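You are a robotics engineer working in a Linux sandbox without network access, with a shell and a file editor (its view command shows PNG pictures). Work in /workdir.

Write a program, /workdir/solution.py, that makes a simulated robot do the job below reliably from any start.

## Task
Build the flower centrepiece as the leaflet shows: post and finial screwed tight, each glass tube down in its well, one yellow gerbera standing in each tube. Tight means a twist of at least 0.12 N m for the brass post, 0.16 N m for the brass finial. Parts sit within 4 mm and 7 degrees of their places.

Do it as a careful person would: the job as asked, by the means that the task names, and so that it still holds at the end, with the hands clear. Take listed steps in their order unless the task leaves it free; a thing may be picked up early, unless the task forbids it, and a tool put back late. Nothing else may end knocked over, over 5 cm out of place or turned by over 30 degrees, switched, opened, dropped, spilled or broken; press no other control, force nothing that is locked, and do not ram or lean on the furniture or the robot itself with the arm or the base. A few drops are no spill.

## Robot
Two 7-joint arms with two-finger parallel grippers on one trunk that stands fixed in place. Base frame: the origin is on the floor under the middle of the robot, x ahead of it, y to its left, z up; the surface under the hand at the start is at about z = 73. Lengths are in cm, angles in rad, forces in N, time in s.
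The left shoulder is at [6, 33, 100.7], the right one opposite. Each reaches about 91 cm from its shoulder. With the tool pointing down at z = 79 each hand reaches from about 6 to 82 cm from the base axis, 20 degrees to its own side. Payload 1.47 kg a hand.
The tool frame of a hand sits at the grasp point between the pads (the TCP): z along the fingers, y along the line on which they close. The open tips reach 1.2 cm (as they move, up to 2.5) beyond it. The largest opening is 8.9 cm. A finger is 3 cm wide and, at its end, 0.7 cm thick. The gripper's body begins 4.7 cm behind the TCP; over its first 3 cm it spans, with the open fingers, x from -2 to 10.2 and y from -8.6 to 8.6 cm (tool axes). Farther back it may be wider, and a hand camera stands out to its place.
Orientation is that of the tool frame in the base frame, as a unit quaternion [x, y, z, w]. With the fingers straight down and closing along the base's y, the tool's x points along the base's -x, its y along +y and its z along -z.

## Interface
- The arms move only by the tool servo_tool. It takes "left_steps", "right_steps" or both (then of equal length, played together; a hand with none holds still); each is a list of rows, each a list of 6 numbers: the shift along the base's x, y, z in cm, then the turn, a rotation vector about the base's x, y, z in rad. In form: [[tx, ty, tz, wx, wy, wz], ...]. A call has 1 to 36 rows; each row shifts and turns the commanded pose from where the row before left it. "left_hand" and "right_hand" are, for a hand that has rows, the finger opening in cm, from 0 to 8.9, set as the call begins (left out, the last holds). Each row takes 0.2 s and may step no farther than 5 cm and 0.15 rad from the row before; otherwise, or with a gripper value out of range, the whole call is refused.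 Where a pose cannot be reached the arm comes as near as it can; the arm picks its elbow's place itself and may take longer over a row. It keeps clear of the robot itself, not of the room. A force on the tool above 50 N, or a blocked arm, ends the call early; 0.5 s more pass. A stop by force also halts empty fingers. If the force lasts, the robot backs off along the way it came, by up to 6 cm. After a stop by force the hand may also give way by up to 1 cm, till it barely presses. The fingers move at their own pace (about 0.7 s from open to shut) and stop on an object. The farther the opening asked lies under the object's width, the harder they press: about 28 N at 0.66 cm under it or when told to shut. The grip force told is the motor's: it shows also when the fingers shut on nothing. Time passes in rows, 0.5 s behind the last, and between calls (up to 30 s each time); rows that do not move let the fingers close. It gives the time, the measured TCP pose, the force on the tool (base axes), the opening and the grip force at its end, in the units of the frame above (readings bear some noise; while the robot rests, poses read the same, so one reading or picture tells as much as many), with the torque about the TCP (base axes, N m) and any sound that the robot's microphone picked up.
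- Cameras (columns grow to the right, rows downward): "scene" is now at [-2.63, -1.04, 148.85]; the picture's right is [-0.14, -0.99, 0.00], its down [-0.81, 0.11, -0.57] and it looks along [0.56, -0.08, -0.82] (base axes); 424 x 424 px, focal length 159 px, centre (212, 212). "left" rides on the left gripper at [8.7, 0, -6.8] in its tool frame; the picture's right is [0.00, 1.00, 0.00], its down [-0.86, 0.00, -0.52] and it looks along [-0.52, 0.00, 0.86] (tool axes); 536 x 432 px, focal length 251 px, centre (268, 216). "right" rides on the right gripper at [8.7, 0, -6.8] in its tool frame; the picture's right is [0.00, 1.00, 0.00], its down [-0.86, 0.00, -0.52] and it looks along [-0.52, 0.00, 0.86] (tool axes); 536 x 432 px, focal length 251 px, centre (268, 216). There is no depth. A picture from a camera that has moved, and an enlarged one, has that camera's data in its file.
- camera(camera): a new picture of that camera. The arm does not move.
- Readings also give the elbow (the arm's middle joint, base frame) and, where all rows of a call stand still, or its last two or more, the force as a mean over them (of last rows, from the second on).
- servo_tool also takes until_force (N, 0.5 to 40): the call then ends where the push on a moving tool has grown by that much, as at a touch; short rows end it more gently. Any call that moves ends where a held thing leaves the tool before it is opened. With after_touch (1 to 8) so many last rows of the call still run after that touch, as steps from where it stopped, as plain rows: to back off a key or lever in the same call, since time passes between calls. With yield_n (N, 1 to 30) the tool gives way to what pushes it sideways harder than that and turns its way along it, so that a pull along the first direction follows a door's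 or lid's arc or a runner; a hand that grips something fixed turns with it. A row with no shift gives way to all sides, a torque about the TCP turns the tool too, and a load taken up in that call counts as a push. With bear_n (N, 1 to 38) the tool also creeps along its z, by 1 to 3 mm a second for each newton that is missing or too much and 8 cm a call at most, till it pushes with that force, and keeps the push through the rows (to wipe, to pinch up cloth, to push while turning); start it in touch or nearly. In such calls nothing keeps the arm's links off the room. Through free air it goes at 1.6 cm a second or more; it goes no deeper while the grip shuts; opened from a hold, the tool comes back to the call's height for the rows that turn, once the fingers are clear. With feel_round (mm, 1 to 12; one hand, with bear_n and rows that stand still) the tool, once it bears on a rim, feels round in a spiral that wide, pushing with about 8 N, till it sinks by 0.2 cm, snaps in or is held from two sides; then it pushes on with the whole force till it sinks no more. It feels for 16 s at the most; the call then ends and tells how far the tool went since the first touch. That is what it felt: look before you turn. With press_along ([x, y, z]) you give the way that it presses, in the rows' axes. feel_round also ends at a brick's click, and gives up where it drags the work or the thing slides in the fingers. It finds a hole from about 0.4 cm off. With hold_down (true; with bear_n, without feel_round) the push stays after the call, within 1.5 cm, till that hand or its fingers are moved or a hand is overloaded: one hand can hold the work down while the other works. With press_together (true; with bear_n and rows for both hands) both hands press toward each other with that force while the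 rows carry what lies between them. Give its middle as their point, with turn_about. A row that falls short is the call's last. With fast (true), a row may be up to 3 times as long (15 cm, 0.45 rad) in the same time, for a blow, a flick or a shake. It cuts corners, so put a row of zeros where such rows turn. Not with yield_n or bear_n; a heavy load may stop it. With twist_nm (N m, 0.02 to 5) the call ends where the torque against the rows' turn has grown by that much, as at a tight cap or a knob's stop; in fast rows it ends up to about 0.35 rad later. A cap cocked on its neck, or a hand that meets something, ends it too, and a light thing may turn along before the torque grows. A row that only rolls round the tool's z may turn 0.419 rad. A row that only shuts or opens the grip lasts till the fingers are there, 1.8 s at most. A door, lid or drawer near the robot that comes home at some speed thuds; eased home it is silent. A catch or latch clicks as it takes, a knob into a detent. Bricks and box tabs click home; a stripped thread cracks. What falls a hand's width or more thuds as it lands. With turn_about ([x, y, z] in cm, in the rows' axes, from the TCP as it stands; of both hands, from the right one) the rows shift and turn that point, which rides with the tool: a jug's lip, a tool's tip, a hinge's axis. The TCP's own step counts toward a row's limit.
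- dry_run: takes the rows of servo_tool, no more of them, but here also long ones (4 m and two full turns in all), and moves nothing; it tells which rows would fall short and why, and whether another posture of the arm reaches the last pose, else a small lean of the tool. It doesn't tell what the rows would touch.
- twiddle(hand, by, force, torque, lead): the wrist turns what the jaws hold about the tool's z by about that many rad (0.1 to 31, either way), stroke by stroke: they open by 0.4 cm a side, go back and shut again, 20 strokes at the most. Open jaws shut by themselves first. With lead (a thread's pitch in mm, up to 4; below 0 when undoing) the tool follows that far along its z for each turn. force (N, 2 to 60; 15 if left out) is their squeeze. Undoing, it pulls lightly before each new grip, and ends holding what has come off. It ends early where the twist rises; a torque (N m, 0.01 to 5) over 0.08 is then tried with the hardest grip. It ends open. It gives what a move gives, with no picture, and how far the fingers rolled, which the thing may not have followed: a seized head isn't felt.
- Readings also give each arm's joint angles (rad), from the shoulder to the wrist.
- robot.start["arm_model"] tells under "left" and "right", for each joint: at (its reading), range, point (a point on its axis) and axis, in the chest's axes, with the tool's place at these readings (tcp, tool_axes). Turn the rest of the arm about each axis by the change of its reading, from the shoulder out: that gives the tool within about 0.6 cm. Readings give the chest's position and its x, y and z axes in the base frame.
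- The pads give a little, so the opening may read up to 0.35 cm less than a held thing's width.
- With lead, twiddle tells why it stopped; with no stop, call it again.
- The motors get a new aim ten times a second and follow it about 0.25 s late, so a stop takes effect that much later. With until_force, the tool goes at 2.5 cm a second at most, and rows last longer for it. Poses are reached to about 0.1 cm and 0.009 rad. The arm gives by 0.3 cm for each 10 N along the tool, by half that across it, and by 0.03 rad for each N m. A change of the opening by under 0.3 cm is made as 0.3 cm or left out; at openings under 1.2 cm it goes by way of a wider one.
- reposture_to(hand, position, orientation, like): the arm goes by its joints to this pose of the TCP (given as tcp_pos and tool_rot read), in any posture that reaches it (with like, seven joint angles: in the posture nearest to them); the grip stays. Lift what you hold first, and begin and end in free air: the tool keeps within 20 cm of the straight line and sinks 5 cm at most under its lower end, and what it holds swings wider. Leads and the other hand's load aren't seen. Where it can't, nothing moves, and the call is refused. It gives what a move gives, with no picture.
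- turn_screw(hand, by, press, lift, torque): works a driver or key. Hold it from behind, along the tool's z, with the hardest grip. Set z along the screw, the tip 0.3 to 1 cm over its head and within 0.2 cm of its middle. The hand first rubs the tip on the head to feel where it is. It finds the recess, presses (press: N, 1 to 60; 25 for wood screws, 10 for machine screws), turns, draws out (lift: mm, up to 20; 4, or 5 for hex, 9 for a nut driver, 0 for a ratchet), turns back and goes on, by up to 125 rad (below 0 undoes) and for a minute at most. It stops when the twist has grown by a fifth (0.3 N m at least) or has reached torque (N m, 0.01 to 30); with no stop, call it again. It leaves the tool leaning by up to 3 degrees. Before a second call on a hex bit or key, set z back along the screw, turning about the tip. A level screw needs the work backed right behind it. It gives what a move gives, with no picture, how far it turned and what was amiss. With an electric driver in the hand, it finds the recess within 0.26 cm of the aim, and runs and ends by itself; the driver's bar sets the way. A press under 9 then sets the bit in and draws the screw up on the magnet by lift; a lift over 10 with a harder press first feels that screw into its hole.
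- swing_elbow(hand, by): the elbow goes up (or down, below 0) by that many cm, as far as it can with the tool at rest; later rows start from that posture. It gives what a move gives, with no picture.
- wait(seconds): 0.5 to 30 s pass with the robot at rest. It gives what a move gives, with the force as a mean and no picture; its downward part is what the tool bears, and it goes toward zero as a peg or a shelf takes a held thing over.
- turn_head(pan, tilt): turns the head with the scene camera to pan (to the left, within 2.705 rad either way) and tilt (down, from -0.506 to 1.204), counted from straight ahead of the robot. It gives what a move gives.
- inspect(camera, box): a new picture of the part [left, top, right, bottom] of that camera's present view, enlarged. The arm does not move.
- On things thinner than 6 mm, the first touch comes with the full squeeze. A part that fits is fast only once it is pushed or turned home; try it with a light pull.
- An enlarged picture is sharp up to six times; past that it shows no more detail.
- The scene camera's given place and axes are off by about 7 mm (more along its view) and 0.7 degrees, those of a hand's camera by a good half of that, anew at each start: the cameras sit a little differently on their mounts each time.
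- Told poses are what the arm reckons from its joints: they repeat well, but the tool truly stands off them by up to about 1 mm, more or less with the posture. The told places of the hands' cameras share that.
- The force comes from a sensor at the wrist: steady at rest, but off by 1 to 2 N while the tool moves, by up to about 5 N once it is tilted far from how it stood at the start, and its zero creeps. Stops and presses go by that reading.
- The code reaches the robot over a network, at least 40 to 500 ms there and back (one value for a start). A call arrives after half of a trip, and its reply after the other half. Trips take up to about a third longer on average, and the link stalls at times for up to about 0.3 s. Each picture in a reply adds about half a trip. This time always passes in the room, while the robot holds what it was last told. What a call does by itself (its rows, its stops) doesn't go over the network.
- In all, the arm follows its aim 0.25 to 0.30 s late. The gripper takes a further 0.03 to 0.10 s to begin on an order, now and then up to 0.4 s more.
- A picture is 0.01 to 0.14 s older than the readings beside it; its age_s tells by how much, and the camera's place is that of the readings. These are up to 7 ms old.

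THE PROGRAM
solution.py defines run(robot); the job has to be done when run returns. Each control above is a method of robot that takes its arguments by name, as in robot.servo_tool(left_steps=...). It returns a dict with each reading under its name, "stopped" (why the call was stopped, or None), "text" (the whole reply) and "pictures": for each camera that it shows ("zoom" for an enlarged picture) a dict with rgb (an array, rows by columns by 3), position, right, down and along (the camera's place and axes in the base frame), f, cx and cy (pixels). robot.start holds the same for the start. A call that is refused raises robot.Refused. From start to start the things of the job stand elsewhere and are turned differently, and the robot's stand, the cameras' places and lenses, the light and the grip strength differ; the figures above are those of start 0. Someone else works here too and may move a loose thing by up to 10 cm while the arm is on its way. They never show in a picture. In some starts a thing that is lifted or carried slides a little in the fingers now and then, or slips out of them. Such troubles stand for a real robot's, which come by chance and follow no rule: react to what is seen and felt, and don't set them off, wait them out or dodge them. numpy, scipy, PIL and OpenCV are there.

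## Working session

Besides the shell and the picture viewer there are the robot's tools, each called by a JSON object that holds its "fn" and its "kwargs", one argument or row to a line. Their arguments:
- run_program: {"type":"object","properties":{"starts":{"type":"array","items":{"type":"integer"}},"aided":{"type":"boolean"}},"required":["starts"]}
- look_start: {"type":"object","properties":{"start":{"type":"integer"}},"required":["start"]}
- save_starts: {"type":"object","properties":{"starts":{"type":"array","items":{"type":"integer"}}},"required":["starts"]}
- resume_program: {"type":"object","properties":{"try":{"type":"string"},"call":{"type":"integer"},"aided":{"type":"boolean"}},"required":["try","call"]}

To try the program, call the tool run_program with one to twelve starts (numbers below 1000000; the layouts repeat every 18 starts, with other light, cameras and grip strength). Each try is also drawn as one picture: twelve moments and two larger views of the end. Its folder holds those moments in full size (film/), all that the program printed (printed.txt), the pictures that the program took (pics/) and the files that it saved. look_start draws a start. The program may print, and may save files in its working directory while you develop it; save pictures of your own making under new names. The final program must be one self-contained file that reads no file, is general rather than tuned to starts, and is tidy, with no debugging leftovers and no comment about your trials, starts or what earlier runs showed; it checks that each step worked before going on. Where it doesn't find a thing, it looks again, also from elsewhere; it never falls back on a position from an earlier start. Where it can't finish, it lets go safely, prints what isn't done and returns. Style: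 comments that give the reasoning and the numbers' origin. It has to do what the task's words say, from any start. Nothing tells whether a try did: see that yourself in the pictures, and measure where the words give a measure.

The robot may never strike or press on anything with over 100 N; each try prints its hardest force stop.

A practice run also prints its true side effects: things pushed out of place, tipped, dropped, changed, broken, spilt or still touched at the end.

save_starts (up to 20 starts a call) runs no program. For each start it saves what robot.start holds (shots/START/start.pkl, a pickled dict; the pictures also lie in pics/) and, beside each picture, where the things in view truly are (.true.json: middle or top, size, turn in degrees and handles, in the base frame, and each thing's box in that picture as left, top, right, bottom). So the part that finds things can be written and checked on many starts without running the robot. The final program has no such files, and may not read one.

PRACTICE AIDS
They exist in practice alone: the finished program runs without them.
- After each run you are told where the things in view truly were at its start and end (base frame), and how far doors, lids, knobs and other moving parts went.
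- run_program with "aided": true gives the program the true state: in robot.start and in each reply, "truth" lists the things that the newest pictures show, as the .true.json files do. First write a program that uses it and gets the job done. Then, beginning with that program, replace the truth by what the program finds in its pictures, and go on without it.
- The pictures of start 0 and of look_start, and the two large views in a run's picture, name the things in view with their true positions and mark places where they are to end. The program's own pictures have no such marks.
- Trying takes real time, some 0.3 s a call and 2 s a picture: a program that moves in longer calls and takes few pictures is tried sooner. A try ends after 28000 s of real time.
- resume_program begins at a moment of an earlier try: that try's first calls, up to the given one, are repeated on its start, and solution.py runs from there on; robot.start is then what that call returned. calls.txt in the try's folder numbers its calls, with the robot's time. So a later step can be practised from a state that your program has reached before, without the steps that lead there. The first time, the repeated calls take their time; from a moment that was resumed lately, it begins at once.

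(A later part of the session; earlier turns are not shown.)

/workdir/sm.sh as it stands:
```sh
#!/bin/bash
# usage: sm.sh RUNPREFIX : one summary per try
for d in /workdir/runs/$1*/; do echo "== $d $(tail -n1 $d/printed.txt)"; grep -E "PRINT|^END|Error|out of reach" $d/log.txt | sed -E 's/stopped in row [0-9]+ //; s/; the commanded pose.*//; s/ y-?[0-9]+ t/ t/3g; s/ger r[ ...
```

{"fn": "run_program", "kwargs": {
  "starts": [1,19,28,30,31,32,33,34,35,36],
  "aided": true
}}

```text
start 1: the program ran to its end; ended at 1152 s after 678 calls; force stops 0; side effects: none; picture: runs/026_start1/film.png
truly, at the start (base frame, cm): marble foot middle [46.1, -7.5, 74.5], turned -19.0 degrees; five-ring tube holder middle [57.1, -43.8, 73.8], turned -171.0 degrees; glass flower tube middle [68.0, -23.3, 74.3], turned -80.0 degrees; glass flower tube middle [32.8, 7.7, 78.0], turned -150.0 degrees; glass flower tube middle [59.7, -9.1, 78.0], turned 179.0 degrees; glass flower tube middle [35.2, -34.2, 78.0], turned -126.0 degrees; glass flower tube middle [68.4, -10.6, 78.0], turned -103.0 degrees; yellow silk gerbera middle [45.5, 14.0, 75.9], turned -69.0 degrees; yellow silk gerbera middle [50.4, 20.4, 75.9], turned 111.0 degrees; yellow silk gerbera middle [56.5, 15.1, 75.9], turned -69.0 degrees; yellow silk gerbera middle [61.4, 21.5, 75.9], turned 111.0 degrees; yellow silk gerbera middle [67.4, 16.1, 75.9], turned -69.0 degrees; brass post middle [34.7, -39.0, 74.1], turned 175.0 degrees; brass finial middle [44.9, -34.4, 74.4], turned 103.0 degrees; wooden flower rest middle [56.2, 18.0, 74.6], turned -84.0 degrees; wooden tube stand middle [48.2, -24.1, 73.8], turned -86.0 degrees
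truly, at the end (base frame, cm): marble foot middle [46.0, -7.7, 74.5], turned -19.0 degrees; five-ring tube holder middle [45.4, -7.8, 81.1], turned -163.0 degrees; glass flower tube middle [68.0, -23.3, 74.3], turned -80.0 degrees; glass flower tube middle [42.5, -2.8, 79.0], turned 150.0 degrees; glass flower tube middle [49.7, -3.0, 79.0], turned -167.0 degrees; glass flower tube middle [46.0, -13.7, 79.0], turned -126.0 degrees; glass flower tube middle [40.3, -9.5, 79.0], turned -103.0 degrees; yellow silk gerbera middle [45.5, 14.0, 75.9], turned -69.0 degrees; yellow silk gerbera middle [50.4, 20.4, 75.9], turned 111.0 degrees; yellow silk gerbera middle [56.5, 15.1, 75.9], turned -69.0 degrees; yellow silk gerbera middle [61.4, 21.5, 75.9], turned 111.0 degrees; yellow silk gerbera middle [67.4, 16.1, 75.9], turned -69.0 degrees; brass post middle [46.0, -7.7, 78.9], turned -7.0 degrees; brass finial middle [46.0, -7.7, 83.3], turned 68.0 degrees; crank knob middle [37.5, 42.0, 74.7], turned -90.0 degrees; spinner crank middle [37.5, 51.9, 74.4], turned -90.0 degrees
Setback: no loose tube is to be seen.
Setback: no loose tube is to be seen.
Setback: no loose tube is to be seen.
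Not done: tube 5, flower 1, flower 2, flower 3, flower 4, flower 5, last look.
calls 676 pictures 120 time 1152 cpu 66

start 19: the program ran to its end; ended at 1499 s after 840 calls; force stops 0; side effects: none; picture: runs/026_start19/film.png
truly, at the start (base frame, cm): marble foot middle [46.1, -7.5, 74.5], turned -19.0 degrees; five-ring tube holder middle [57.1, -43.8, 73.8], turned -171.0 degrees; glass flower tube middle [68.0, -23.3, 74.3], turned -80.0 degrees; glass flower tube middle [32.8, 7.7, 78.0], turned -150.0 degrees; glass flower tube middle [59.7, -9.1, 78.0], turned 179.0 degrees; glass flower tube middle [35.2, -34.2, 78.0], turned -126.0 degrees; glass flower tube middle [68.4, -10.6, 78.0], turned -103.0 degrees; yellow silk gerbera middle [45.5, 14.0, 75.9], turned -69.0 degrees; yellow silk gerbera middle [50.4, 20.4, 75.9], turned 111.0 degrees; yellow silk gerbera middle [56.5, 15.1, 75.9], turned -69.0 degrees; yellow silk gerbera middle [61.4, 21.5, 75.9], turned 111.0 degrees; yellow silk gerbera middle [67.4, 16.1, 75.9], turned -69.0 degrees; brass post middle [34.7, -39.0, 74.1], turned 175.0 degrees; brass finial middle [44.9, -34.4, 74.4], turned 103.0 degrees; wooden flower rest middle [56.2, 18.0, 74.6], turned -84.0 degrees; wooden tube stand middle [48.2, -24.1, 73.8], turned -86.0 degrees
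truly, at the end (base frame, cm): marble foot middle [46.1, -7.4, 74.5], turned -19.0 degrees; five-ring tube holder middle [45.5, -7.5, 81.1], turned -163.0 degrees; glass flower tube middle [51.8, -9.3, 79.0], turned 166.0 degrees; glass flower tube middle [42.6, -2.5, 79.0], turned -165.0 degrees; glass flower tube middle [49.7, -2.5, 79.0], turned -167.0 degrees; glass flower tube middle [46.0, -13.3, 79.0], turned -126.0 degrees; glass flower tube middle [40.4, -9.1, 79.0], turned -104.0 degrees; yellow silk gerbera middle [52.3, -9.4, 82.6], turned -60.0 degrees; yellow silk gerbera middle [39.8, -9.3, 82.6], turned -45.0 degrees; yellow silk gerbera middle [45.9, -13.9, 82.6], turned -32.0 degrees; yellow silk gerbera middle [42.2, -2.0, 82.6], turned -30.0 degrees; yellow silk gerbera middle [49.8, -2.0, 82.5], turned -78.0 degrees; brass post middle [46.1, -7.4, 78.9], turned 116.0 degrees; brass finial middle [46.1, -7.4, 83.3], turned 70.0 degrees; crank knob middle [37.5, 42.0, 74.7], turned -90.0 degrees; spinner crank middle [37.5, 51.9, 74.4], turned -90.0 degrees
Setback: the post slipped out of the fingers.
The centrepiece is built.
calls 838 pictures 136 time 1498 cpu 77

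start 28: the program ran to its end; ended at 1590 s after 816 calls; force stops 0; side effects: none; picture: runs/026_start28/film.png
truly, at the start (base frame, cm): marble foot middle [47.5, -19.1, 74.5], turned -8.0 degrees; five-ring tube holder middle [56.1, -56.9, 73.8], turned -76.0 degrees; glass flower tube middle [60.8, -25.2, 78.0], turned 72.0 degrees; glass flower tube middle [45.5, -39.0, 78.0], turned -131.0 degrees; glass flower tube middle [64.9, -19.4, 78.0], turned 166.0 degrees; glass flower tube middle [32.4, -53.2, 78.0], turned 170.0 degrees; glass flower tube middle [36.1, -24.8, 74.3], turned 179.0 degrees; yellow silk gerbera middle [43.7, 3.9, 75.9], turned -63.0 degrees; yellow silk gerbera middle [47.8, 10.8, 75.9], turned 117.0 degrees; yellow silk gerbera middle [54.4, 6.1, 75.9], turned -63.0 degrees; yellow silk gerbera middle [58.6, 13.0, 75.9], turned 117.0 degrees; yellow silk gerbera middle [65.2, 8.3, 75.9], turned -63.0 degrees; brass post middle [37.9, -43.8, 74.1], turned 106.0 degrees; brass finial middle [32.4, -46.3, 74.4], turned -172.0 degrees; wooden flower rest middle [53.8, 9.0, 74.6], turned -78.0 degrees; wooden tube stand middle [49.0, -32.8, 73.8], turned -90.0 degrees
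truly, at the end (base frame, cm): marble foot middle [47.5, -19.1, 74.5], turned -8.0 degrees; five-ring tube holder middle [47.6, -19.6, 81.1], turned -73.0 degrees; glass flower tube middle [49.6, -13.5, 79.1], turned 87.0 degrees; glass flower tube middle [42.4, -22.3, 79.1], turned -132.0 degrees; glass flower tube middle [42.8, -15.3, 79.1], turned 166.0 degrees; glass flower tube middle [49.0, -24.9, 79.1], turned 172.0 degrees; glass flower tube middle [53.4, -19.5, 79.1], turned -115.0 degrees; yellow silk gerbera middle [49.9, -24.9, 82.5], turned 76.0 degrees; yellow silk gerbera middle [47.8, 10.8, 75.9], turned 118.0 degrees; yellow silk gerbera middle [54.5, 7.0, 75.8], turned -162.0 degrees; yellow silk gerbera middle [58.6, 13.0, 75.9], turned 117.0 degrees; yellow silk gerbera middle [65.2, 8.3, 75.9], turned -63.0 degrees; brass post middle [47.5, -19.1, 78.9], turned 6.0 degrees; brass finial middle [47.5, -19.1, 83.3], turned 103.0 degrees; crank knob middle [37.5, 32.0, 74.7], turned -90.0 degrees; spinner crank middle [37.5, 41.9, 74.4], turned -90.0 degrees
Setback: the flower is not seen standing in its tube.
Setback: the stem does not go into its tube.
Setback: the stem does not go into its tube.
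Not done: flower 1, flower 2, flower 3, flower 4, flower 5, last look.
calls 814 pictures 134 time 1588 cpu 62

start 30: the program ran to its end; ended at 1254 s after 663 calls; force stops 0; side effects: none; picture: runs/026_start30/film.png
truly, at the start (base frame, cm): marble foot middle [61.6, -17.4, 74.5], turned -94.0 degrees; five-ring tube holder middle [66.9, -48.9, 73.8], turned -118.0 degrees; glass flower tube middle [40.9, -11.0, 78.0], turned -55.0 degrees; glass flower tube middle [48.4, -19.2, 78.0], turned -168.0 degrees; glass flower tube middle [41.7, -21.2, 78.0], turned -75.0 degrees; glass flower tube middle [45.5, -48.7, 78.0], turned -44.0 degrees; glass flower tube middle [40.6, -15.9, 78.0], turned -60.0 degrees; yellow silk gerbera middle [42.2, 1.3, 75.9], turned -63.0 degrees; yellow silk gerbera middle [46.4, 8.3, 75.9], turned 117.0 degrees; yellow silk gerbera middle [53.0, 3.6, 75.9], turned -63.0 degrees; yellow silk gerbera middle [57.2, 10.5, 75.9], turned 117.0 degrees; yellow silk gerbera middle [63.8, 5.8, 75.9], turned -63.0 degrees; brass post middle [44.4, -41.0, 74.1], turned -159.0 degrees; brass finial middle [33.2, -33.4, 74.4], turned -36.0 degrees; wooden tube stand middle [54.0, -32.8, 73.8], turned -90.0 degrees; wooden flower rest middle [52.4, 6.5, 74.6], turned -78.0 degrees
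truly, at the end (base frame, cm): marble foot middle [61.6, -17.5, 74.5], turned -95.0 degrees; five-ring tube holder middle [61.5, -18.1, 81.1], turned -94.0 degrees; glass flower tube middle [61.2, -23.5, 79.0], turned -55.0 degrees; glass flower tube middle [65.5, -12.8, 79.0], turned -153.0 degrees; glass flower tube middle [58.5, -12.4, 79.0], turned -51.0 degrees; glass flower tube middle [67.1, -19.7, 79.0], turned -46.0 degrees; glass flower tube middle [55.8, -19.0, 79.0], turned -119.0 degrees; yellow silk gerbera middle [65.7, -12.4, 82.5], turned -40.0 degrees; yellow silk gerbera middle [58.1, -12.0, 82.6], turned -31.0 degrees; yellow silk gerbera middle [67.7, -19.9, 82.6], turned -60.0 degrees; yellow silk gerbera middle [55.2, -19.1, 82.6], turned -39.0 degrees; yellow silk gerbera middle [61.2, -24.1, 82.6], turned -70.0 degrees; brass finial middle [61.6, -17.5, 83.3], turned -124.0 degrees; crank knob middle [42.5, 32.0, 74.7], turned -90.0 degrees; spinner crank middle [42.5, 41.9, 74.4], turned -90.0 degrees; brake button middle [41.5, 51.0, 74.2], turned -90.0 degrees
The centrepiece is built.
calls 661 pictures 100 time 1254 cpu 38

start 31: the program ran to its end; ended at 1494 s after 736 calls; force stops 0; side effects: none; picture: runs/026_start31/film.png
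truly, at the start (base frame, cm): marble foot middle [45.5, -19.5, 74.5], turned 3.0 degrees; five-ring tube holder middle [51.5, -45.7, 73.8], turned -1.0 degrees; glass flower tube middle [32.1, -16.8, 78.0], turned 76.0 degrees; glass flower tube middle [29.3, -7.3, 78.0], turned 18.0 degrees; glass flower tube middle [29.3, -38.7, 78.0], turned 167.0 degrees; glass flower tube middle [38.4, -39.0, 78.0], turned -143.0 degrees; glass flower tube middle [63.5, -22.8, 78.0], turned 104.0 degrees; yellow silk gerbera middle [36.8, 6.7, 75.9], turned -70.0 degrees; yellow silk gerbera middle [41.8, 13.0, 75.9], turned 110.0 degrees; yellow silk gerbera middle [47.8, 7.5, 75.9], turned -70.0 degrees; yellow silk gerbera middle [52.8, 13.8, 75.9], turned 110.0 degrees; yellow silk gerbera middle [58.7, 8.3, 75.9], turned -70.0 degrees; brass post middle [38.4, -44.7, 74.1], turned 2.0 degrees; brass finial middle [29.3, -45.1, 74.4], turned -38.0 degrees; wooden flower rest middle [47.5, 10.5, 74.6], turned -86.0 degrees; wooden tube stand middle [44.0, -32.8, 73.8], turned -90.0 degrees
truly, at the end (base frame, cm): marble foot middle [45.4, -19.6, 74.5], turned 3.0 degrees; five-ring tube holder middle [45.9, -19.5, 81.1], turned 3.0 degrees; glass flower tube middle [51.4, -19.2, 79.0], turned 76.0 degrees; glass flower tube middle [40.3, -16.2, 79.0], turned 17.0 degrees; glass flower tube middle [47.6, -25.1, 79.0], turned 136.0 degrees; glass flower tube middle [40.7, -23.3, 79.0], turned -142.0 degrees; glass flower tube middle [46.9, -13.7, 79.0], turned 133.0 degrees; yellow silk gerbera middle [51.9, -19.3, 82.6], turned -35.0 degrees; yellow silk gerbera middle [47.0, -13.2, 82.5], turned -40.0 degrees; yellow silk gerbera middle [48.1, -25.2, 82.5], turned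 -30.0 degrees; yellow silk gerbera middle [40.1, -15.7, 82.5], turned -39.0 degrees; yellow silk gerbera middle [40.7, -23.8, 82.5], turned -32.0 degrees; brass post middle [45.4, -19.6, 78.9], turned -1.0 degrees; brass finial middle [45.4, -19.6, 83.3], turned -8.0 degrees; crank knob middle [32.5, 32.0, 74.7], turned -90.0 degrees; spinner crank middle [32.5, 41.9, 74.4], turned -90.0 degrees
Setback: the flower is not where it was.
The centrepiece is built.
calls 734 pictures 119 time 1492 cpu 52

start 32: the program ran to its end; ended at 1234 s after 689 calls; force stops 0; side effects: none; picture: runs/026_start32/film.png
truly, at the start (base frame, cm): marble foot middle [51.2, -7.3, 74.5], turned 11.0 degrees; five-ring tube holder middle [65.4, -46.5, 73.8], turned -177.0 degrees; glass flower tube middle [49.4, -39.4, 78.0], turned 89.0 degrees; glass flower tube middle [58.7, -31.9, 78.0], turned -163.0 degrees; glass flower tube middle [41.6, -41.9, 78.0], turned 22.0 degrees; glass flower tube middle [70.1, -13.7, 78.0], turned 180.0 degrees; glass flower tube middle [72.5, -8.4, 78.0], turned -9.0 degrees; yellow silk gerbera middle [45.4, 13.6, 75.9], turned -63.0 degrees; yellow silk gerbera middle [49.6, 20.5, 75.9], turned 117.0 degrees; yellow silk gerbera middle [56.2, 15.8, 75.9], turned -63.0 degrees; yellow silk gerbera middle [60.4, 22.7, 75.9], turned 117.0 degrees; yellow silk gerbera middle [67.0, 18.0, 75.9], turned -63.0 degrees; brass post middle [36.4, -32.0, 74.1], turned 162.0 degrees; brass finial middle [44.2, -32.9, 74.4], turned -163.0 degrees; wooden tube stand middle [54.0, -22.8, 73.8], turned -90.0 degrees; wooden flower rest middle [55.6, 18.7, 74.6], turned -79.0 degrees
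truly, at the end (base frame, cm): marble foot middle [51.2, -7.4, 74.5], turned 10.0 degrees; five-ring tube holder middle [50.7, -7.1, 81.1], turned 154.0 degrees; glass flower tube middle [47.0, -11.7, 79.0], turned 89.0 degrees; glass flower tube middle [45.8, -4.8, 79.0], turned -163.0 degrees; glass flower tube middle [54.0, -12.6, 79.0], turned 7.0 degrees; glass flower tube middle [57.2, -6.3, 79.0], turned 150.0 degrees; glass flower tube middle [52.0, -1.5, 79.0], turned -25.0 degrees; yellow silk gerbera middle [54.3, -13.1, 82.6], turned 0.0 degrees; yellow silk gerbera middle [52.0, -0.9, 82.6], turned -30.0 degrees; yellow silk gerbera middle [57.6, -6.1, 82.5], turned -61.0 degrees; yellow silk gerbera middle [45.2, -4.6, 82.6], turned -25.0 degrees; yellow silk gerbera middle [46.5, -12.1, 82.6], turned -54.0 degrees; brass post middle [51.2, -7.4, 78.9], turned -92.0 degrees; brass finial middle [51.2, -7.4, 83.3], turned 88.0 degrees; crank knob middle [42.5, 42.0, 74.7], turned -90.0 degrees; spinner crank middle [42.5, 51.9, 74.4], turned -90.0 degrees
The centrepiece is built.
calls 687 pictures 103 time 1234 cpu 44

start 33: the program ran to its end; ended at 664 s after 395 calls; force stops 0; side effects: none; picture: runs/026_start33/film.png
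truly, at the start (base frame, cm): marble foot middle [43.1, -21.2, 74.5], turned 1.0 degrees; five-ring tube holder middle [52.9, -60.4, 73.8], turned 175.0 degrees; glass flower tube middle [59.0, -23.1, 78.0], turned -60.0 degrees; glass flower tube middle [32.2, -54.1, 78.0], turned -66.0 degrees; glass flower tube middle [67.2, -30.0, 78.0], turned -135.0 degrees; glass flower tube middle [61.7, -10.6, 78.0], turned 92.0 degrees; glass flower tube middle [68.6, -42.3, 78.0], turned 114.0 degrees; yellow silk gerbera middle [36.7, -1.0, 75.9], turned -57.0 degrees; yellow silk gerbera middle [40.2, 6.3, 75.9], turned 123.0 degrees; yellow silk gerbera middle [47.2, 2.2, 75.9], turned -57.0 degrees; yellow silk gerbera middle [50.7, 9.6, 75.9], turned 123.0 degrees; yellow silk gerbera middle [57.7, 5.5, 75.9], turned -57.0 degrees; brass post middle [56.8, -44.5, 74.1], turned 180.0 degrees; brass finial middle [40.0, -59.2, 74.4], turned -82.0 degrees; wooden flower rest middle [46.3, 5.1, 74.6], turned -73.0 degrees; wooden tube stand middle [49.0, -37.8, 73.8], turned -90.0 degrees
truly, at the end (base frame, cm): marble foot middle [43.0, -21.1, 74.5], turned 1.0 degrees; five-ring tube holder middle [44.8, -29.6, 75.6], turned 159.0 degrees; glass flower tube middle [59.0, -23.1, 78.0], turned -60.0 degrees; glass flower tube middle [32.2, -54.1, 78.0], turned -66.0 degrees; glass flower tube middle [67.2, -30.0, 78.0], turned -135.0 degrees; glass flower tube middle [61.7, -10.6, 78.0], turned 92.0 degrees; glass flower tube middle [68.6, -42.3, 78.0], turned 114.0 degrees; yellow silk gerbera middle [36.7, -1.0, 75.9], turned -57.0 degrees; yellow silk gerbera middle [40.2, 6.3, 75.9], turned 123.0 degrees; yellow silk gerbera middle [47.2, 2.2, 75.9], turned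 -57.0 degrees; yellow silk gerbera middle [50.7, 9.6, 75.9], turned 123.0 degrees; yellow silk gerbera middle [57.7, 5.5, 75.9], turned -57.0 degrees; brass post middle [43.0, -21.1, 78.9], turned -79.0 degrees; brass finial middle [40.0, -59.2, 74.4], turned -82.0 degrees; brake button middle [36.5, 46.0, 74.2], turned -90.0 degrees; spinner crank middle [37.5, 36.9, 74.4], turned -90.0 degrees
Setback: the holder slipped out of the fingers.
Setback: no loose holder is to be seen.
Setback: no loose holder is to be seen.
Not done: holder on the post, finial on the post, finial tight, tube 1, tube 2, tube 3, tube 4, tube 5, flower 1, flower 2, flower 3, flower 4, flower 5, last look.
calls 393 pictures 87 time 664 cpu 41

start 34: the program ran to its end; ended at 1474 s after 732 calls; force stops 0; side effects: none; picture: runs/026_start34/film.png
truly, at the start (base frame, cm): marble foot middle [52.0, -13.7, 74.5], turned -9.0 degrees; five-ring tube holder middle [59.6, -41.4, 73.8], turned -7.0 degrees; glass flower tube middle [34.5, -3.0, 78.0], turned 128.0 degrees; glass flower tube middle [67.2, -7.1, 78.0], turned -9.0 degrees; glass flower tube middle [36.6, -41.9, 78.0], turned -24.0 degrees; glass flower tube middle [66.5, -17.5, 78.0], turned 24.0 degrees; glass flower tube middle [66.0, -26.9, 78.0], turned 38.0 degrees; yellow silk gerbera middle [43.2, 10.1, 75.9], turned -74.0 degrees; yellow silk gerbera middle [48.7, 16.1, 75.9], turned 106.0 degrees; yellow silk gerbera middle [54.2, 10.1, 75.9], turned -74.0 degrees; yellow silk gerbera middle [59.7, 16.1, 75.9], turned 106.0 degrees; yellow silk gerbera middle [65.2, 10.1, 75.9], turned -74.0 degrees; brass post middle [43.7, -46.8, 74.1], turned -37.0 degrees; brass finial middle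 [33.8, -13.5, 74.4], turned 47.0 degrees; wooden tube stand middle [49.0, -27.8, 73.8], turned -90.0 degrees; wooden flower rest middle [54.2, 13.1, 74.6], turned -90.0 degrees
truly, at the end (base frame, cm): marble foot middle [51.6, -14.0, 74.5], turned -9.0 degrees; five-ring tube holder middle [52.2, -14.0, 81.1], turned -9.0 degrees; glass flower tube middle [52.6, -19.9, 79.0], turned 128.0 degrees; glass flower tube middle [47.4, -9.7, 79.0], turned -13.0 degrees; glass flower tube middle [57.5, -14.9, 79.0], turned -19.0 degrees; glass flower tube middle [54.3, -8.6, 79.0], turned 37.0 degrees; glass flower tube middle [46.2, -16.6, 79.0], turned 43.0 degrees; yellow silk gerbera middle [47.1, -9.3, 82.5], turned -35.0 degrees; yellow silk gerbera middle [45.7, -16.8, 82.6], turned -40.0 degrees; yellow silk gerbera middle [52.6, -20.4, 82.5], turned -15.0 degrees; yellow silk gerbera middle [54.5, -8.0, 82.6], turned -35.0 degrees; yellow silk gerbera middle [58.1, -15.0, 82.6], turned -64.0 degrees; brass post middle [51.6, -14.0, 78.9], turned -48.0 degrees; brass finial middle [51.6, -14.0, 83.3], turned 13.0 degrees; crank knob middle [37.5, 37.0, 74.7], turned -90.0 degrees; spinner crank middle [37.5, 46.9, 74.4], turned -90.0 degrees
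Setback: no loose flower is to be seen.
The centrepiece is built.
calls 730 pictures 117 time 1472 cpu 52

start 35: the program ran to its end; ended at 1081 s after 644 calls; force stops 0; side effects: none; picture: runs/026_start35/film.png
truly, at the start (base frame, cm): marble foot middle [60.1, -14.0, 74.5], turned 10.0 degrees; five-ring tube holder middle [60.0, -44.4, 73.8], turned 133.0 degrees; glass flower tube middle [45.6, -14.8, 78.0], turned 134.0 degrees; glass flower tube middle [44.1, -7.7, 78.0], turned 134.0 degrees; glass flower tube middle [42.8, -38.1, 78.0], turned 67.0 degrees; glass flower tube middle [74.0, -5.6, 78.0], turned 86.0 degrees; glass flower tube middle [74.2, -37.7, 78.0], turned 137.0 degrees; yellow silk gerbera middle [43.9, 9.9, 75.9], turned -72.0 degrees; yellow silk gerbera middle [49.1, 16.1, 75.9], turned 108.0 degrees; yellow silk gerbera middle [54.9, 10.4, 75.9], turned -72.0 degrees; yellow silk gerbera middle [60.1, 16.6, 75.9], turned 108.0 degrees; yellow silk gerbera middle [65.9, 11.0, 75.9], turned -72.0 degrees; brass post middle [41.1, -20.2, 74.1], turned -170.0 degrees; brass finial middle [40.4, -30.2, 74.4], turned 134.0 degrees; wooden flower rest middle [54.7, 13.4, 74.6], turned -87.0 degrees; wooden tube stand middle [59.0, -27.8, 73.8], turned -90.0 degrees
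truly, at the end (base frame, cm): marble foot middle [60.1, -14.1, 74.5], turned 9.0 degrees; five-ring tube holder middle [59.6, -13.9, 81.1], turned 153.0 degrees; glass flower tube middle [66.1, -13.1, 79.0], turned 135.0 degrees; glass flower tube middle [54.7, -11.3, 79.0], turned 134.0 degrees; glass flower tube middle [62.8, -19.5, 79.0], turned 53.0 degrees; glass flower tube middle [61.0, -8.1, 79.0], turned 71.0 degrees; glass flower tube middle [55.9, -18.4, 79.0], turned 137.0 degrees; yellow silk gerbera middle [43.9, 9.9, 75.9], turned -72.0 degrees; yellow silk gerbera middle [49.1, 16.1, 75.9], turned 108.0 degrees; yellow silk gerbera middle [54.9, 10.4, 75.9], turned -72.0 degrees; yellow silk gerbera middle [60.1, 16.6, 75.9], turned 108.0 degrees; yellow silk gerbera middle [65.9, 11.0, 75.9], turned -72.0 degrees; brass post middle [60.1, -14.1, 78.9], turned -131.0 degrees; brass finial middle [60.1, -14.1, 83.3], turned 115.0 degrees; crank knob middle [47.5, 37.0, 74.7], turned -90.0 degrees; spinner crank middle [47.5, 46.9, 74.4], turned -90.0 degrees
Setback: the flower is not where it was.
Setback: the flower is not where it was.
Setback: the flower is not where it was.
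Not done: flower 1, flower 2, flower 3, flower 4, flower 5, last look.
calls 642 pictures 117 time 1081 cpu 53

start 36: the program ran to its end; ended at 1132 s after 639 calls; force stops 0; side effects: none; picture: runs/026_start36/film.png
truly, at the start (base frame, cm): marble foot middle [49.5, -6.4, 74.5], turned 6.0 degrees; five-ring tube holder middle [61.9, -39.1, 73.8], turned -151.0 degrees; glass flower tube middle [42.0, -30.4, 78.0], turned -15.0 degrees; glass flower tube middle [36.4, -14.8, 78.0], turned -39.0 degrees; glass flower tube middle [33.1, -2.3, 78.0], turned 4.0 degrees; glass flower tube middle [33.2, -28.6, 78.0], turned -178.0 degrees; glass flower tube middle [62.5, -8.7, 78.0], turned 22.0 degrees; yellow silk gerbera middle [42.8, 19.8, 75.9], turned -86.0 degrees; yellow silk gerbera middle [49.4, 24.5, 75.9], turned 94.0 degrees; yellow silk gerbera middle [53.6, 17.5, 75.9], turned -86.0 degrees; yellow silk gerbera middle [60.1, 22.3, 75.9], turned 94.0 degrees; yellow silk gerbera middle [64.3, 15.3, 75.9], turned -86.0 degrees; brass post middle [41.1, -38.1, 74.1], turned -136.0 degrees; brass finial middle [32.7, -39.3, 74.4], turned 166.0 degrees; wooden tube stand middle [49.0, -22.8, 73.8], turned -90.0 degrees; wooden flower rest middle [54.2, 20.5, 74.6], turned -102.0 degrees
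truly, at the end (base frame, cm): marble foot middle [49.6, -6.4, 74.5], turned 5.0 degrees; five-ring tube holder middle [49.1, -6.8, 81.1], turned -139.0 degrees; glass flower tube middle [45.0, -10.3, 79.0], turned -15.0 degrees; glass flower tube middle [50.9, -0.6, 79.0], turned -39.0 degrees; glass flower tube middle [44.4, -3.4, 79.0], turned 8.0 degrees; glass flower tube middle [51.9, -12.0, 79.0], turned 152.0 degrees; glass flower tube middle [55.6, -5.8, 79.0], turned 22.0 degrees; yellow silk gerbera middle [44.7, -10.7, 82.5], turned -30.0 degrees; yellow silk gerbera middle [44.0, -3.1, 82.6], turned -25.0 degrees; yellow silk gerbera middle [52.2, -12.4, 82.6], turned -24.0 degrees; yellow silk gerbera middle [51.0, 0.0, 82.6], turned -54.0 degrees; yellow silk gerbera middle [56.2, -5.7, 82.6], turned -66.0 degrees; brass post middle [49.6, -6.4, 78.9], turned -21.0 degrees; brass finial middle [49.6, -6.4, 83.3], turned 131.0 degrees; crank knob middle [37.5, 42.0, 74.7], turned -90.0 degrees; spinner crank middle [37.5, 51.9, 74.4], turned -90.0 degrees
The centrepiece is built.
calls 637 pictures 98 time 1131 cpu 39
```

```bash
cd /workdir && cat > lg.sh <<'E'
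#!/bin/bash
# usage: lg.sh run from to
f=/workdir/runs/$1/log.txt
sed -E "s/stopped in row [0-9]+ \((left|right) hand\): the force on the tool changed by as much as was asked; the commanded pose now lies on the row's line, as far along as the tool got/TOUCH/; s/np\.(False_|True_)/\1/g; s/array//g; s/np.float64//g; s/^#([0-9]+) t[0-9]+ /#\1 /; s/ +/ /g" $f | grep -v -E "servo_tool: *(TOUCH)?$" | awk -v a=${2:-0} -v b=${3:-99999} '{n=$1; sub("#","",n); if(n+0>=a && n+0<=b) print}' | cut -c1-${W:-170}
E
W=100 ./sm.sh 026 | grep -E "END|==" | cut -c1-150 >/dev/null; grep -h END runs/026*/log.txt | sed -E 's/ y-?[0-9]+ t/ t/g; s/ger r[0-9.]+ z82.[56] t/g/g; s/tub r(5.9|6.0|6.1) z79.0 t[01];/T/g; s/.*hol/hol/' | cut -c1-140; echo; ./lg.sh 026_start1 0 140 | grep -E "confirm|end|cali"; echo; ./lg.sh 026_start28 600 | grep -E "stem|plant|head .*\(|PRINT|see fl|foot"|head -14; echo; ./lg.sh 026_start31 | grep -B3 PRINT | head -4; ./lg.sh 026_start34 | grep -E "cali|PRINT|survey"| cut -c1-200;  ./lg.sh 026_start35 | grep -E "see fl|cali"; ./lg.sh 026_start33 | grep -B3 slipped;  ./lg.sh 026_start19 | grep -B3 slipped
```

```text
hol r0.6 z81.1 t0; tub r27.0 z74.3 t90; T T T T foo r0.0 z74.5 t0; ger r21.7 z75.9 t90; ger r28.4 z75.9 t90; ger r25.1 z75.9 t90; ger r33.0 
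hol r0.6 z81.1 t0; T T T T T foo r0.0 z74.5 t0; g5; g4; g4; g5; g6;
hol r0.5 z81.1 t0; tub r6.0 z79.1 t6; tub r6.0 z79.1 t5; tub r6.0 z79.1 t5; tub r6.0 z79.1 t7; tub r5.9 z79.1 t6; foo r0.0 z74.5 t0; g15; ge
hol r0.6 z81.1 t0; T T T T T foo r0.0 z74.5 t0; g8; g4; g4; g5; g4;
hol r0.5 z81.1 t0; T T T T T foo r0.0 z74.5 t0; g5; g8; g6; g6; g8;
hol r0.6 z81.1 t0; T T T T T foo r0.0 z74.5 t0; g3; g4; g7; g4; g4;
hol r8.7 z75.6 t1; tub r16.1 z78.0 t0; tub r34.7 z78.0 t0; tub r25.8 z78.0 t0; tub r21.4 z78.0 t0; tub r33.2 z78.0 t0; foo r0.0 z74.5 t0; ge
hol r0.6 z81.1 t0; T T T T T foo r0.0 z74.5 t0; g6; g6; g7; g3; g4;
hol r0.5 z81.1 t0; T T T T T foo r0.0 z74.5 t0; ger r29.0 z75.9 t90; ger r32.1 z75.9 t90; ger r25.0 z75.9 t90; ger r30.7 z75.9 t90; ger r25.
hol r0.6 z81.1 t0; T T T T T foo r0.0 z74.5 t0; g7; g4; g6; g3; g4;

#81 v23 calibrate right 10 [-0.53 0.13 0. -0.49 0. -0.14 0.41 -0.15 0. -0. 0.01] [0.91 0.98 0.94 0.91 0.87 0.76 0.74 0.87 0.85 0.86] 
#98 v27 calibrate left 7 [ 0.06 0.14 -0. -0.14 0. -0. -0.54 -0.28 -0.01 -0. -0. ] [0.9 0.65 0.57 0.83 0.77 0.79 0.7 ] 
#101 v28 confirm [ 68.3 -10.6 72.88] True [0.98] 
#104 v29 confirm [ 35.16 -34.19 72.91] True [0.94] 
#107 v30 confirm [59.65 -9.11 72.9 ] True [0.98] 
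#110 v31 confirm [32.78 7.74 72.84] True [0.85] 
#114 v32 confirm [ 37.12 -46.03 74.3 ] False [0.44] 
#119 v33 confirm [ 29.61 -46.06 74.3 ] False [0.4] 
#124 v34 confirm [29.44 7.3 74.3 ] False [0.4] 
#129 v35 confirm [ 66.12 -46.04 74.3 ] False [0.42] 
#133 v36 confirm [29.44 11.35 74.3 ] False [0.4] 
#138 v37 confirm [29.42 -5. 74.3 ] False [0.4] 

#607 v89 stem [ 0.1 0.04 -0. ] [[0.96 0.88]] est [ 48.59 -24.93 94.89] TRUE [48.6, -24.9, 94.7] yaw -14.0 tilt 0 z [86.5, 102.9]
#611 v89 plant None [0.04 0.01 0.26] [ 47. -24.5 86.6 -15. 81.1 0. ] [-0.8 1.2 2.7] est [ 48.64 -24.91 82.81] TRUE [48.6, -24.9, 82.6] yaw -15.0 tilt 0 z [74.4, 90.8]
#618 v90 head 180 0.23 (1.1,-6.6 t6)
#618 v90 PRINT Setback: the flower is not seen standing in its tube. 
#683 v109 foot [ 47.53 -19.07 73. ] 63.5 0.21595820600037913 [0.71 0.25 0.33 0.62 0.38 0.19 0.54 0.71 0.77 0.73 0.15] TRUE [47.5, -19.1, 74.5] yaw -8.0 tilt 0 z [73.0, 76
#686 v110 see flower [52.86 13.96 75.85] [ 0.2 -0.98 -0. ] [0.94 0.85] TRUE [54.4, 6.1, 75.9] yaw -63.0 tilt 90 z [73.0, 78.7]
#690 v111 see flower [52.85 13.95 75.83] [ 0.2 -0.98 -0. ] [0.88 0.83] TRUE [54.4, 6.1, 75.9] yaw -63.0 tilt 90 z [73.0, 78.7]
#702 v112 stem [-0.18 -1.23 0.19] [[0.31 0.71]] est [ 48.52 -25.01 94.82] TRUE [48.0, -24.6, 94.7] yaw -67.0 tilt 9 z [86.0, 103.4]
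#705 v112 plant TOUCH [0.1 0.01 6.18] [ 48.3 -24.8 87. -40. 61.3 0. ] [-0.4 0.2 1.3] est [ 48.62 -24.99 89.2 ] TRUE [48.5, -24.8, 88.8] yaw -68.0 tilt 20 z [79.8, 97.8]
#705 v112 PRINT Setback: the stem does not go into its tube. 
#778 v131 foot [ 47.55 -19.04 73. ] 64.1 6.720988803102525 [0.71 0.21 0.38 0.65 0.48 0.15 0.58 0.73 0.67 0.58 0.69] TRUE [47.5, -19.1, 74.5] yaw -8.0 tilt 0 z [73.0, 76.1
#781 v132 see flower [52.78 14.54 76.92] [ 0.23 -0.97 -0.07] [0.96 0.83] TRUE [54.6, 6.7, 76.4] yaw -172.0 tilt 94 z [71.8, 81.0]
#785 v133 see flower [52.79 14.51 76.91] [ 0.23 -0.97 -0.07] [0.9 0.81] TRUE [54.6, 6.7, 76.4] yaw -172.0 tilt 94 z [71.8, 81.0]
#797 v134 stem [ 0.26 -0.06 -0.01] [[0.92 0.81]] est [ 48.7 -24.95 94.79] TRUE [48.7, -24.9, 94.7] yaw -63.0 tilt 0 z [86.5, 102.9]

#590 v89 see flower [42.13 4.84 75.75] [-0.06 1. 0.01] [0.96 0.83] TRUE [41.8, 13.0, 75.9] yaw 109.0 tilt 90 z [73.0, 78.7]
#590 v89 grip flower [ 11.9 1.6 0. -18. 0. 2.6 0. ] 
#595 v90 see flower [42.14 4.84 75.76] [-0.06 1. 0.01] [0.12 0.19] TRUE [41.8, 13.0, 75.9] yaw 109.0 tilt 90 z [73.0, 78.7]
#595 v90 PRINT Setback: the flower is not where it was. 
#81 v23 calibrate right 10 [-0.03 1.01 0. 1.21 0. -0.68 0.1 -0.38 -0. 0. 0. ] [0.87 0.97 0.84 0.83 0.9 0.73 0.72 0.91 0.86 0.83] 
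#100 v28 calibrate left 7 [-0.01 -0.03 -0. -0.17 0. 0.25 -0.14 -0.87 -0. 0. -0. ] [0.95 0.96 0.9 0.88 0.76 0.9 0.81] 
#115 v33 survey [('flower', ([48.7, 16.2, 75.8]), False_), ('flower', ([59.7, 16.2, 75.9]), False_), ('flower', ([65.2, 10. , 75.8]), False_), ('flower', ([54.2, 10. , 75
#624 v93 PRINT Setback: no loose flower is to be seen. 
#686 v111 survey [('flower', ([43.2, 10.1, 75.8]), False_)] 
#730 v117 PRINT The centrepiece is built. 
#81 v23 calibrate right 9 [ 0.45 0.13 0. -0.5 0. 0.06 -0.09 -0.53 -0. 0. -0.01] [0.95 0.92 0.88 0.75 0.77 0.75 0.96 0.83 0.84] 
#100 v28 calibrate left 6 [ 0.04 0.01 -0. 0.37 -0. -0.2 -0.55 -0.77 -0. -0. 0. ] [0.94 0.89 0.97 0.67 0.85 0.79] 
#484 v74 see flower [54.38 18.59 75.69] [ 0.06 -1. 0.01] [0.96 0.88] TRUE [54.9, 10.4, 75.9] yaw -72.0 tilt 90 z [73.0, 78.7]
#488 v75 see flower [54.41 18.58 75.7 ] [ 0.05 -1. 0.01] [0.29 0.19] TRUE [54.9, 10.4, 75.9] yaw -72.0 tilt 90 z [73.0, 78.7]
#558 v95 see flower [54.38 18.54 75.72] [ 0.06 -1. 0.02] [0.96 0.85] TRUE [54.9, 10.4, 75.9] yaw -72.0 tilt 90 z [73.0, 78.7]
#562 v96 see flower [54.41 18.55 75.73] [ 0.06 -1. 0.02] [0.54 0.17] TRUE [54.9, 10.4, 75.9] yaw -72.0 tilt 90 z [73.0, 78.7]
#632 v116 see flower [54.4 18.52 75.78] [ 0.05 -1. 0. ] [0.96 0.85] TRUE [54.9, 10.4, 75.9] yaw -72.0 tilt 90 z [73.0, 78.7]
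#636 v117 see flower [54.44 18.5 75.79] [ 0.05 -1. 0. ] [0.4 0.19] TRUE [54.9, 10.4, 75.9] yaw -72.0 tilt 90 z [73.0, 78.7]
#227 v41 see holder [ 53.53 -60.52 73.01] [0. 0. 1.] 31.328014172145565 [0.9 0.85 0.9 0.96 0.92] TRUE [52.9, -60.4, 73.8] yaw 175.0 tilt 0 z [73.0, 74.6]
#233 v41 gripped 2.88 [ 0.03 -0.04 0.05] [ 0.3 0.4 -0.1] 
 #235 servo_tool: heard: thud | stopped in row 13 (right hand): the held thing left the tool; the commanded pose is now the measured one
#235 v41 PRINT Setback: the holder slipped out of the fingers. 
#145 v39 see post [ 38.72 -39.31 74.09] [-1. 0.08 -0. ] [0.98 0.77] TRUE [34.7, -39.0, 74.1] yaw 175.0 tilt 90 z [73.0, 75.2]
#150 v39 gripped 2.2 [-0.05 -0.01 0.01] [0.1 0.2 0.5] 
 #151 servo_tool: stopped in row 5 (right hand): the held thing left the tool; the commanded pose is now the measured one
#151 v39 PRINT Setback: the post slipped out of the fingers. 
```

```bash
cd /workdir && ls && wc -l src/* && cat build.py && cat devrun.py
```

```text
__pycache__
build.py
c0.npy
cal
devlib.py
devrun.py
devsol.py
drops.py
dump.py
f1.txt
f2.txt
fake.py
kin.py
lg.sh
main.py
meas.py
mkscene.py
mont.py
off.py
pics
rect.py
runs
scenes
shots
showshots.py
sm.sh
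solution.py
src
start0
sub.py
sv.py
t1.py
t10.py
t2.py
t3.py
t4.py
t5.py
t6.py
t7.py
t8.py
t9.py
view
  155 src/p0_head.py
  193 src/p1_arm.py
  175 src/p2_view.py
   97 src/p3_fit.py
  197 src/p4_things.py
  231 src/p5_find.py
  212 src/p6_scene.py
  351 src/p7_worker.py
  329 src/p8_job.py
 1940 total
import glob
open('/workdir/main.py','w').write(''.join(open(f).read() for f in sorted(glob.glob('/workdir/src/p*.py'))))
"""Development wrapper: logs notes, views and (when aided) the truth."""
import sys,pickle,traceback,time; sys.path.insert(0,'/workdir')
import main, numpy as np
np.set_printoptions(precision=2,suppress=True,linewidth=200)
class Spy:
    def __init__(s,r): s.r=r; s.start=r.start; s.Refused=r.Refused; s.n=0; s.truth=r.start.get('truth',[]); s.t=0
    def __getattr__(s,k):
        f=getattr(s.r,k)
        def g(**kw):
            s.n+=1; rep=f(**kw); s.t=rep.get('time',s.t); s.last=rep
            if rep.get('truth'): s.truth=rep['truth']
            txt=rep.get('text','')
            extra=[l for l in txt.split('\n') if l and not l.startswith(('time','left_','right_','chest','head pan','truth','It is shown')) and 'joints allow' not in l and 'changed by as much' not in l]
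            if k not in('camera','inspect') and extra: print('   #%d %s: %s'%(s.n,k,' | '.join(extra)[:400]),file=LOG,flush=True)
            return rep
        return g
def run(robot,hook=None,resume=None,attempts=None):
    global LOG
    LOG=open('log.txt','w'); spy=Spy(robot); views=[]
    KEY={'tube':'glass','flower':'gerbera'}
    def tr(name,p):
        c=[t for t in spy.truth if KEY.get(name,name) in t['name'] and 'stand' not in t['name'] and 'rest' not in t['name']]
        if not c: return ''
        t=min(c,key=lambda t:np.linalg.norm(np.array(t['centre'])-p)); return 'TRUE %s yaw %s tilt %s z %s'%(t['centre'],t['yaw'],t['tilt'],t['foot_top_z'])
    def note(*w):
        x=''
        if w[0]=='see': x=tr(w[1],w[2]+w[3]*{'flower':8.2,'tube':5,'post':4}.get(w[1],0))
        if w[0] in('examine','ends') and w[1] is not None: x=tr({'examine':'finial','ends':'tube'}[w[0]],w[1])
        if w[0]=='head' and job.scene.foot and spy.truth and not job.left.load and job.surveyed:
            x=' '.join('(%.1f,%.1f t%d)'%(*(np.array(t['centre'][:2])-job.scene.foot.base[:2]),t['tilt']) for t in spy.truth if 'gerbera' in t['name'] and t['tilt']<45)
        if w[0]=='foot': x=tr('foot',w[1])
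        if w[0] in('seat','plant','set down','feel','stem') :
            a=job.left if w[0] in('plant','stem') else job.right
            if a.load:
                th=a.load.at(a.measured()); x='est %s '%th.middle+tr(th.name,th.middle)
        if w[0]=='STEP':
            snaps[spy.n]=pickle.dumps(dict(start=spy.start,job={k:v for k,v in job.__dict__.items() if k not in('robot','left','right') and not callable(v)},arms={a.side:{k:v for k,v in a.__dict__.items() if k!='robot'} for a in(job.left,job.right)}))
            pickle.dump(snaps,open('snaps.pkl','wb'))
        print('#%d t%.0f v%d'%(spy.n,spy.t,len(views)),*w,x,file=LOG,flush=True)
    main.note=note
    def pr(*w): print(*w); note('PRINT',*w)
    main.print=pr
    init=main.View.__init__
    def vinit(v,pic,arm):
        init(v,pic,arm); views.append(dict(call=spy.n,side=arm.side,gap=v.gap,told_place=v.told_place,told_axes=v.told_axes,focal=v.focal,centre=v.centre,pose=arm.pose.copy()))
    main.View.__init__=vinit
    snaps={}
    if resume:
        import glob; S=pickle.loads(pickle.load(open(sorted(glob.glob('/workdir/runs/%s*/snaps.pkl'%resume[0]))[-1],'rb'))[resume[1]]); spy.start=S['start']; spy.n=resume[1]
    job=main.Job(spy)
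    if resume:
        job.__dict__.update(S['job'])
        for a in(job.left,job.right): a.__dict__.update(S['arms'][a.side])
    if attempts: main.ATTEMPTS=attempts
    if hook: hook(job,spy,note)
    try: job.build()
    except Exception: traceback.print_exc(); traceback.print_exc(file=LOG)
    finally:
        if spy.truth:
            try: report(robot,job)
            except Exception: traceback.print_exc(file=LOG)
        pickle.dump(dict(views=views,cal={a.side:(a.mount,a.white) for a in(job.left,job.right)},scene=job.scene,table=job.table),open('views.pkl','wb'))
        print('calls',spy.n,'pictures',len(views),'time %.0f'%spy.t,'cpu %.0f'%time.process_time())

def report(robot,job):
    T=robot.camera(camera='right')['truth']+robot.camera(camera='scene')['truth']
    seen=[]
    for t in T:
        if any(k in t['name'] for k in('foot','holder','glass','gerbera','post','finial')) and not any(t['centre']==u['centre'] and t['name']==u['name'] for u in seen): seen.append(t)
    F=[t for t in seen if 'foot' in t['name']][0]; c=np.array(F['centre'][:2])
    print('END',' '.join('%s r%.1f z%.1f y%d t%d;'%(t['name'].split()[-1][:3],np.linalg.norm(np.array(t['centre'][:2])-c),t['centre'][2],(t['yaw']-F['yaw']+36)%72-36 if 'holder' in t['name'] else (t['yaw']-F['yaw']+180)%360-180,t['tilt']) for t in sorted(seen,key=lambda t:t['name'])),file=LOG,flush=True)
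```

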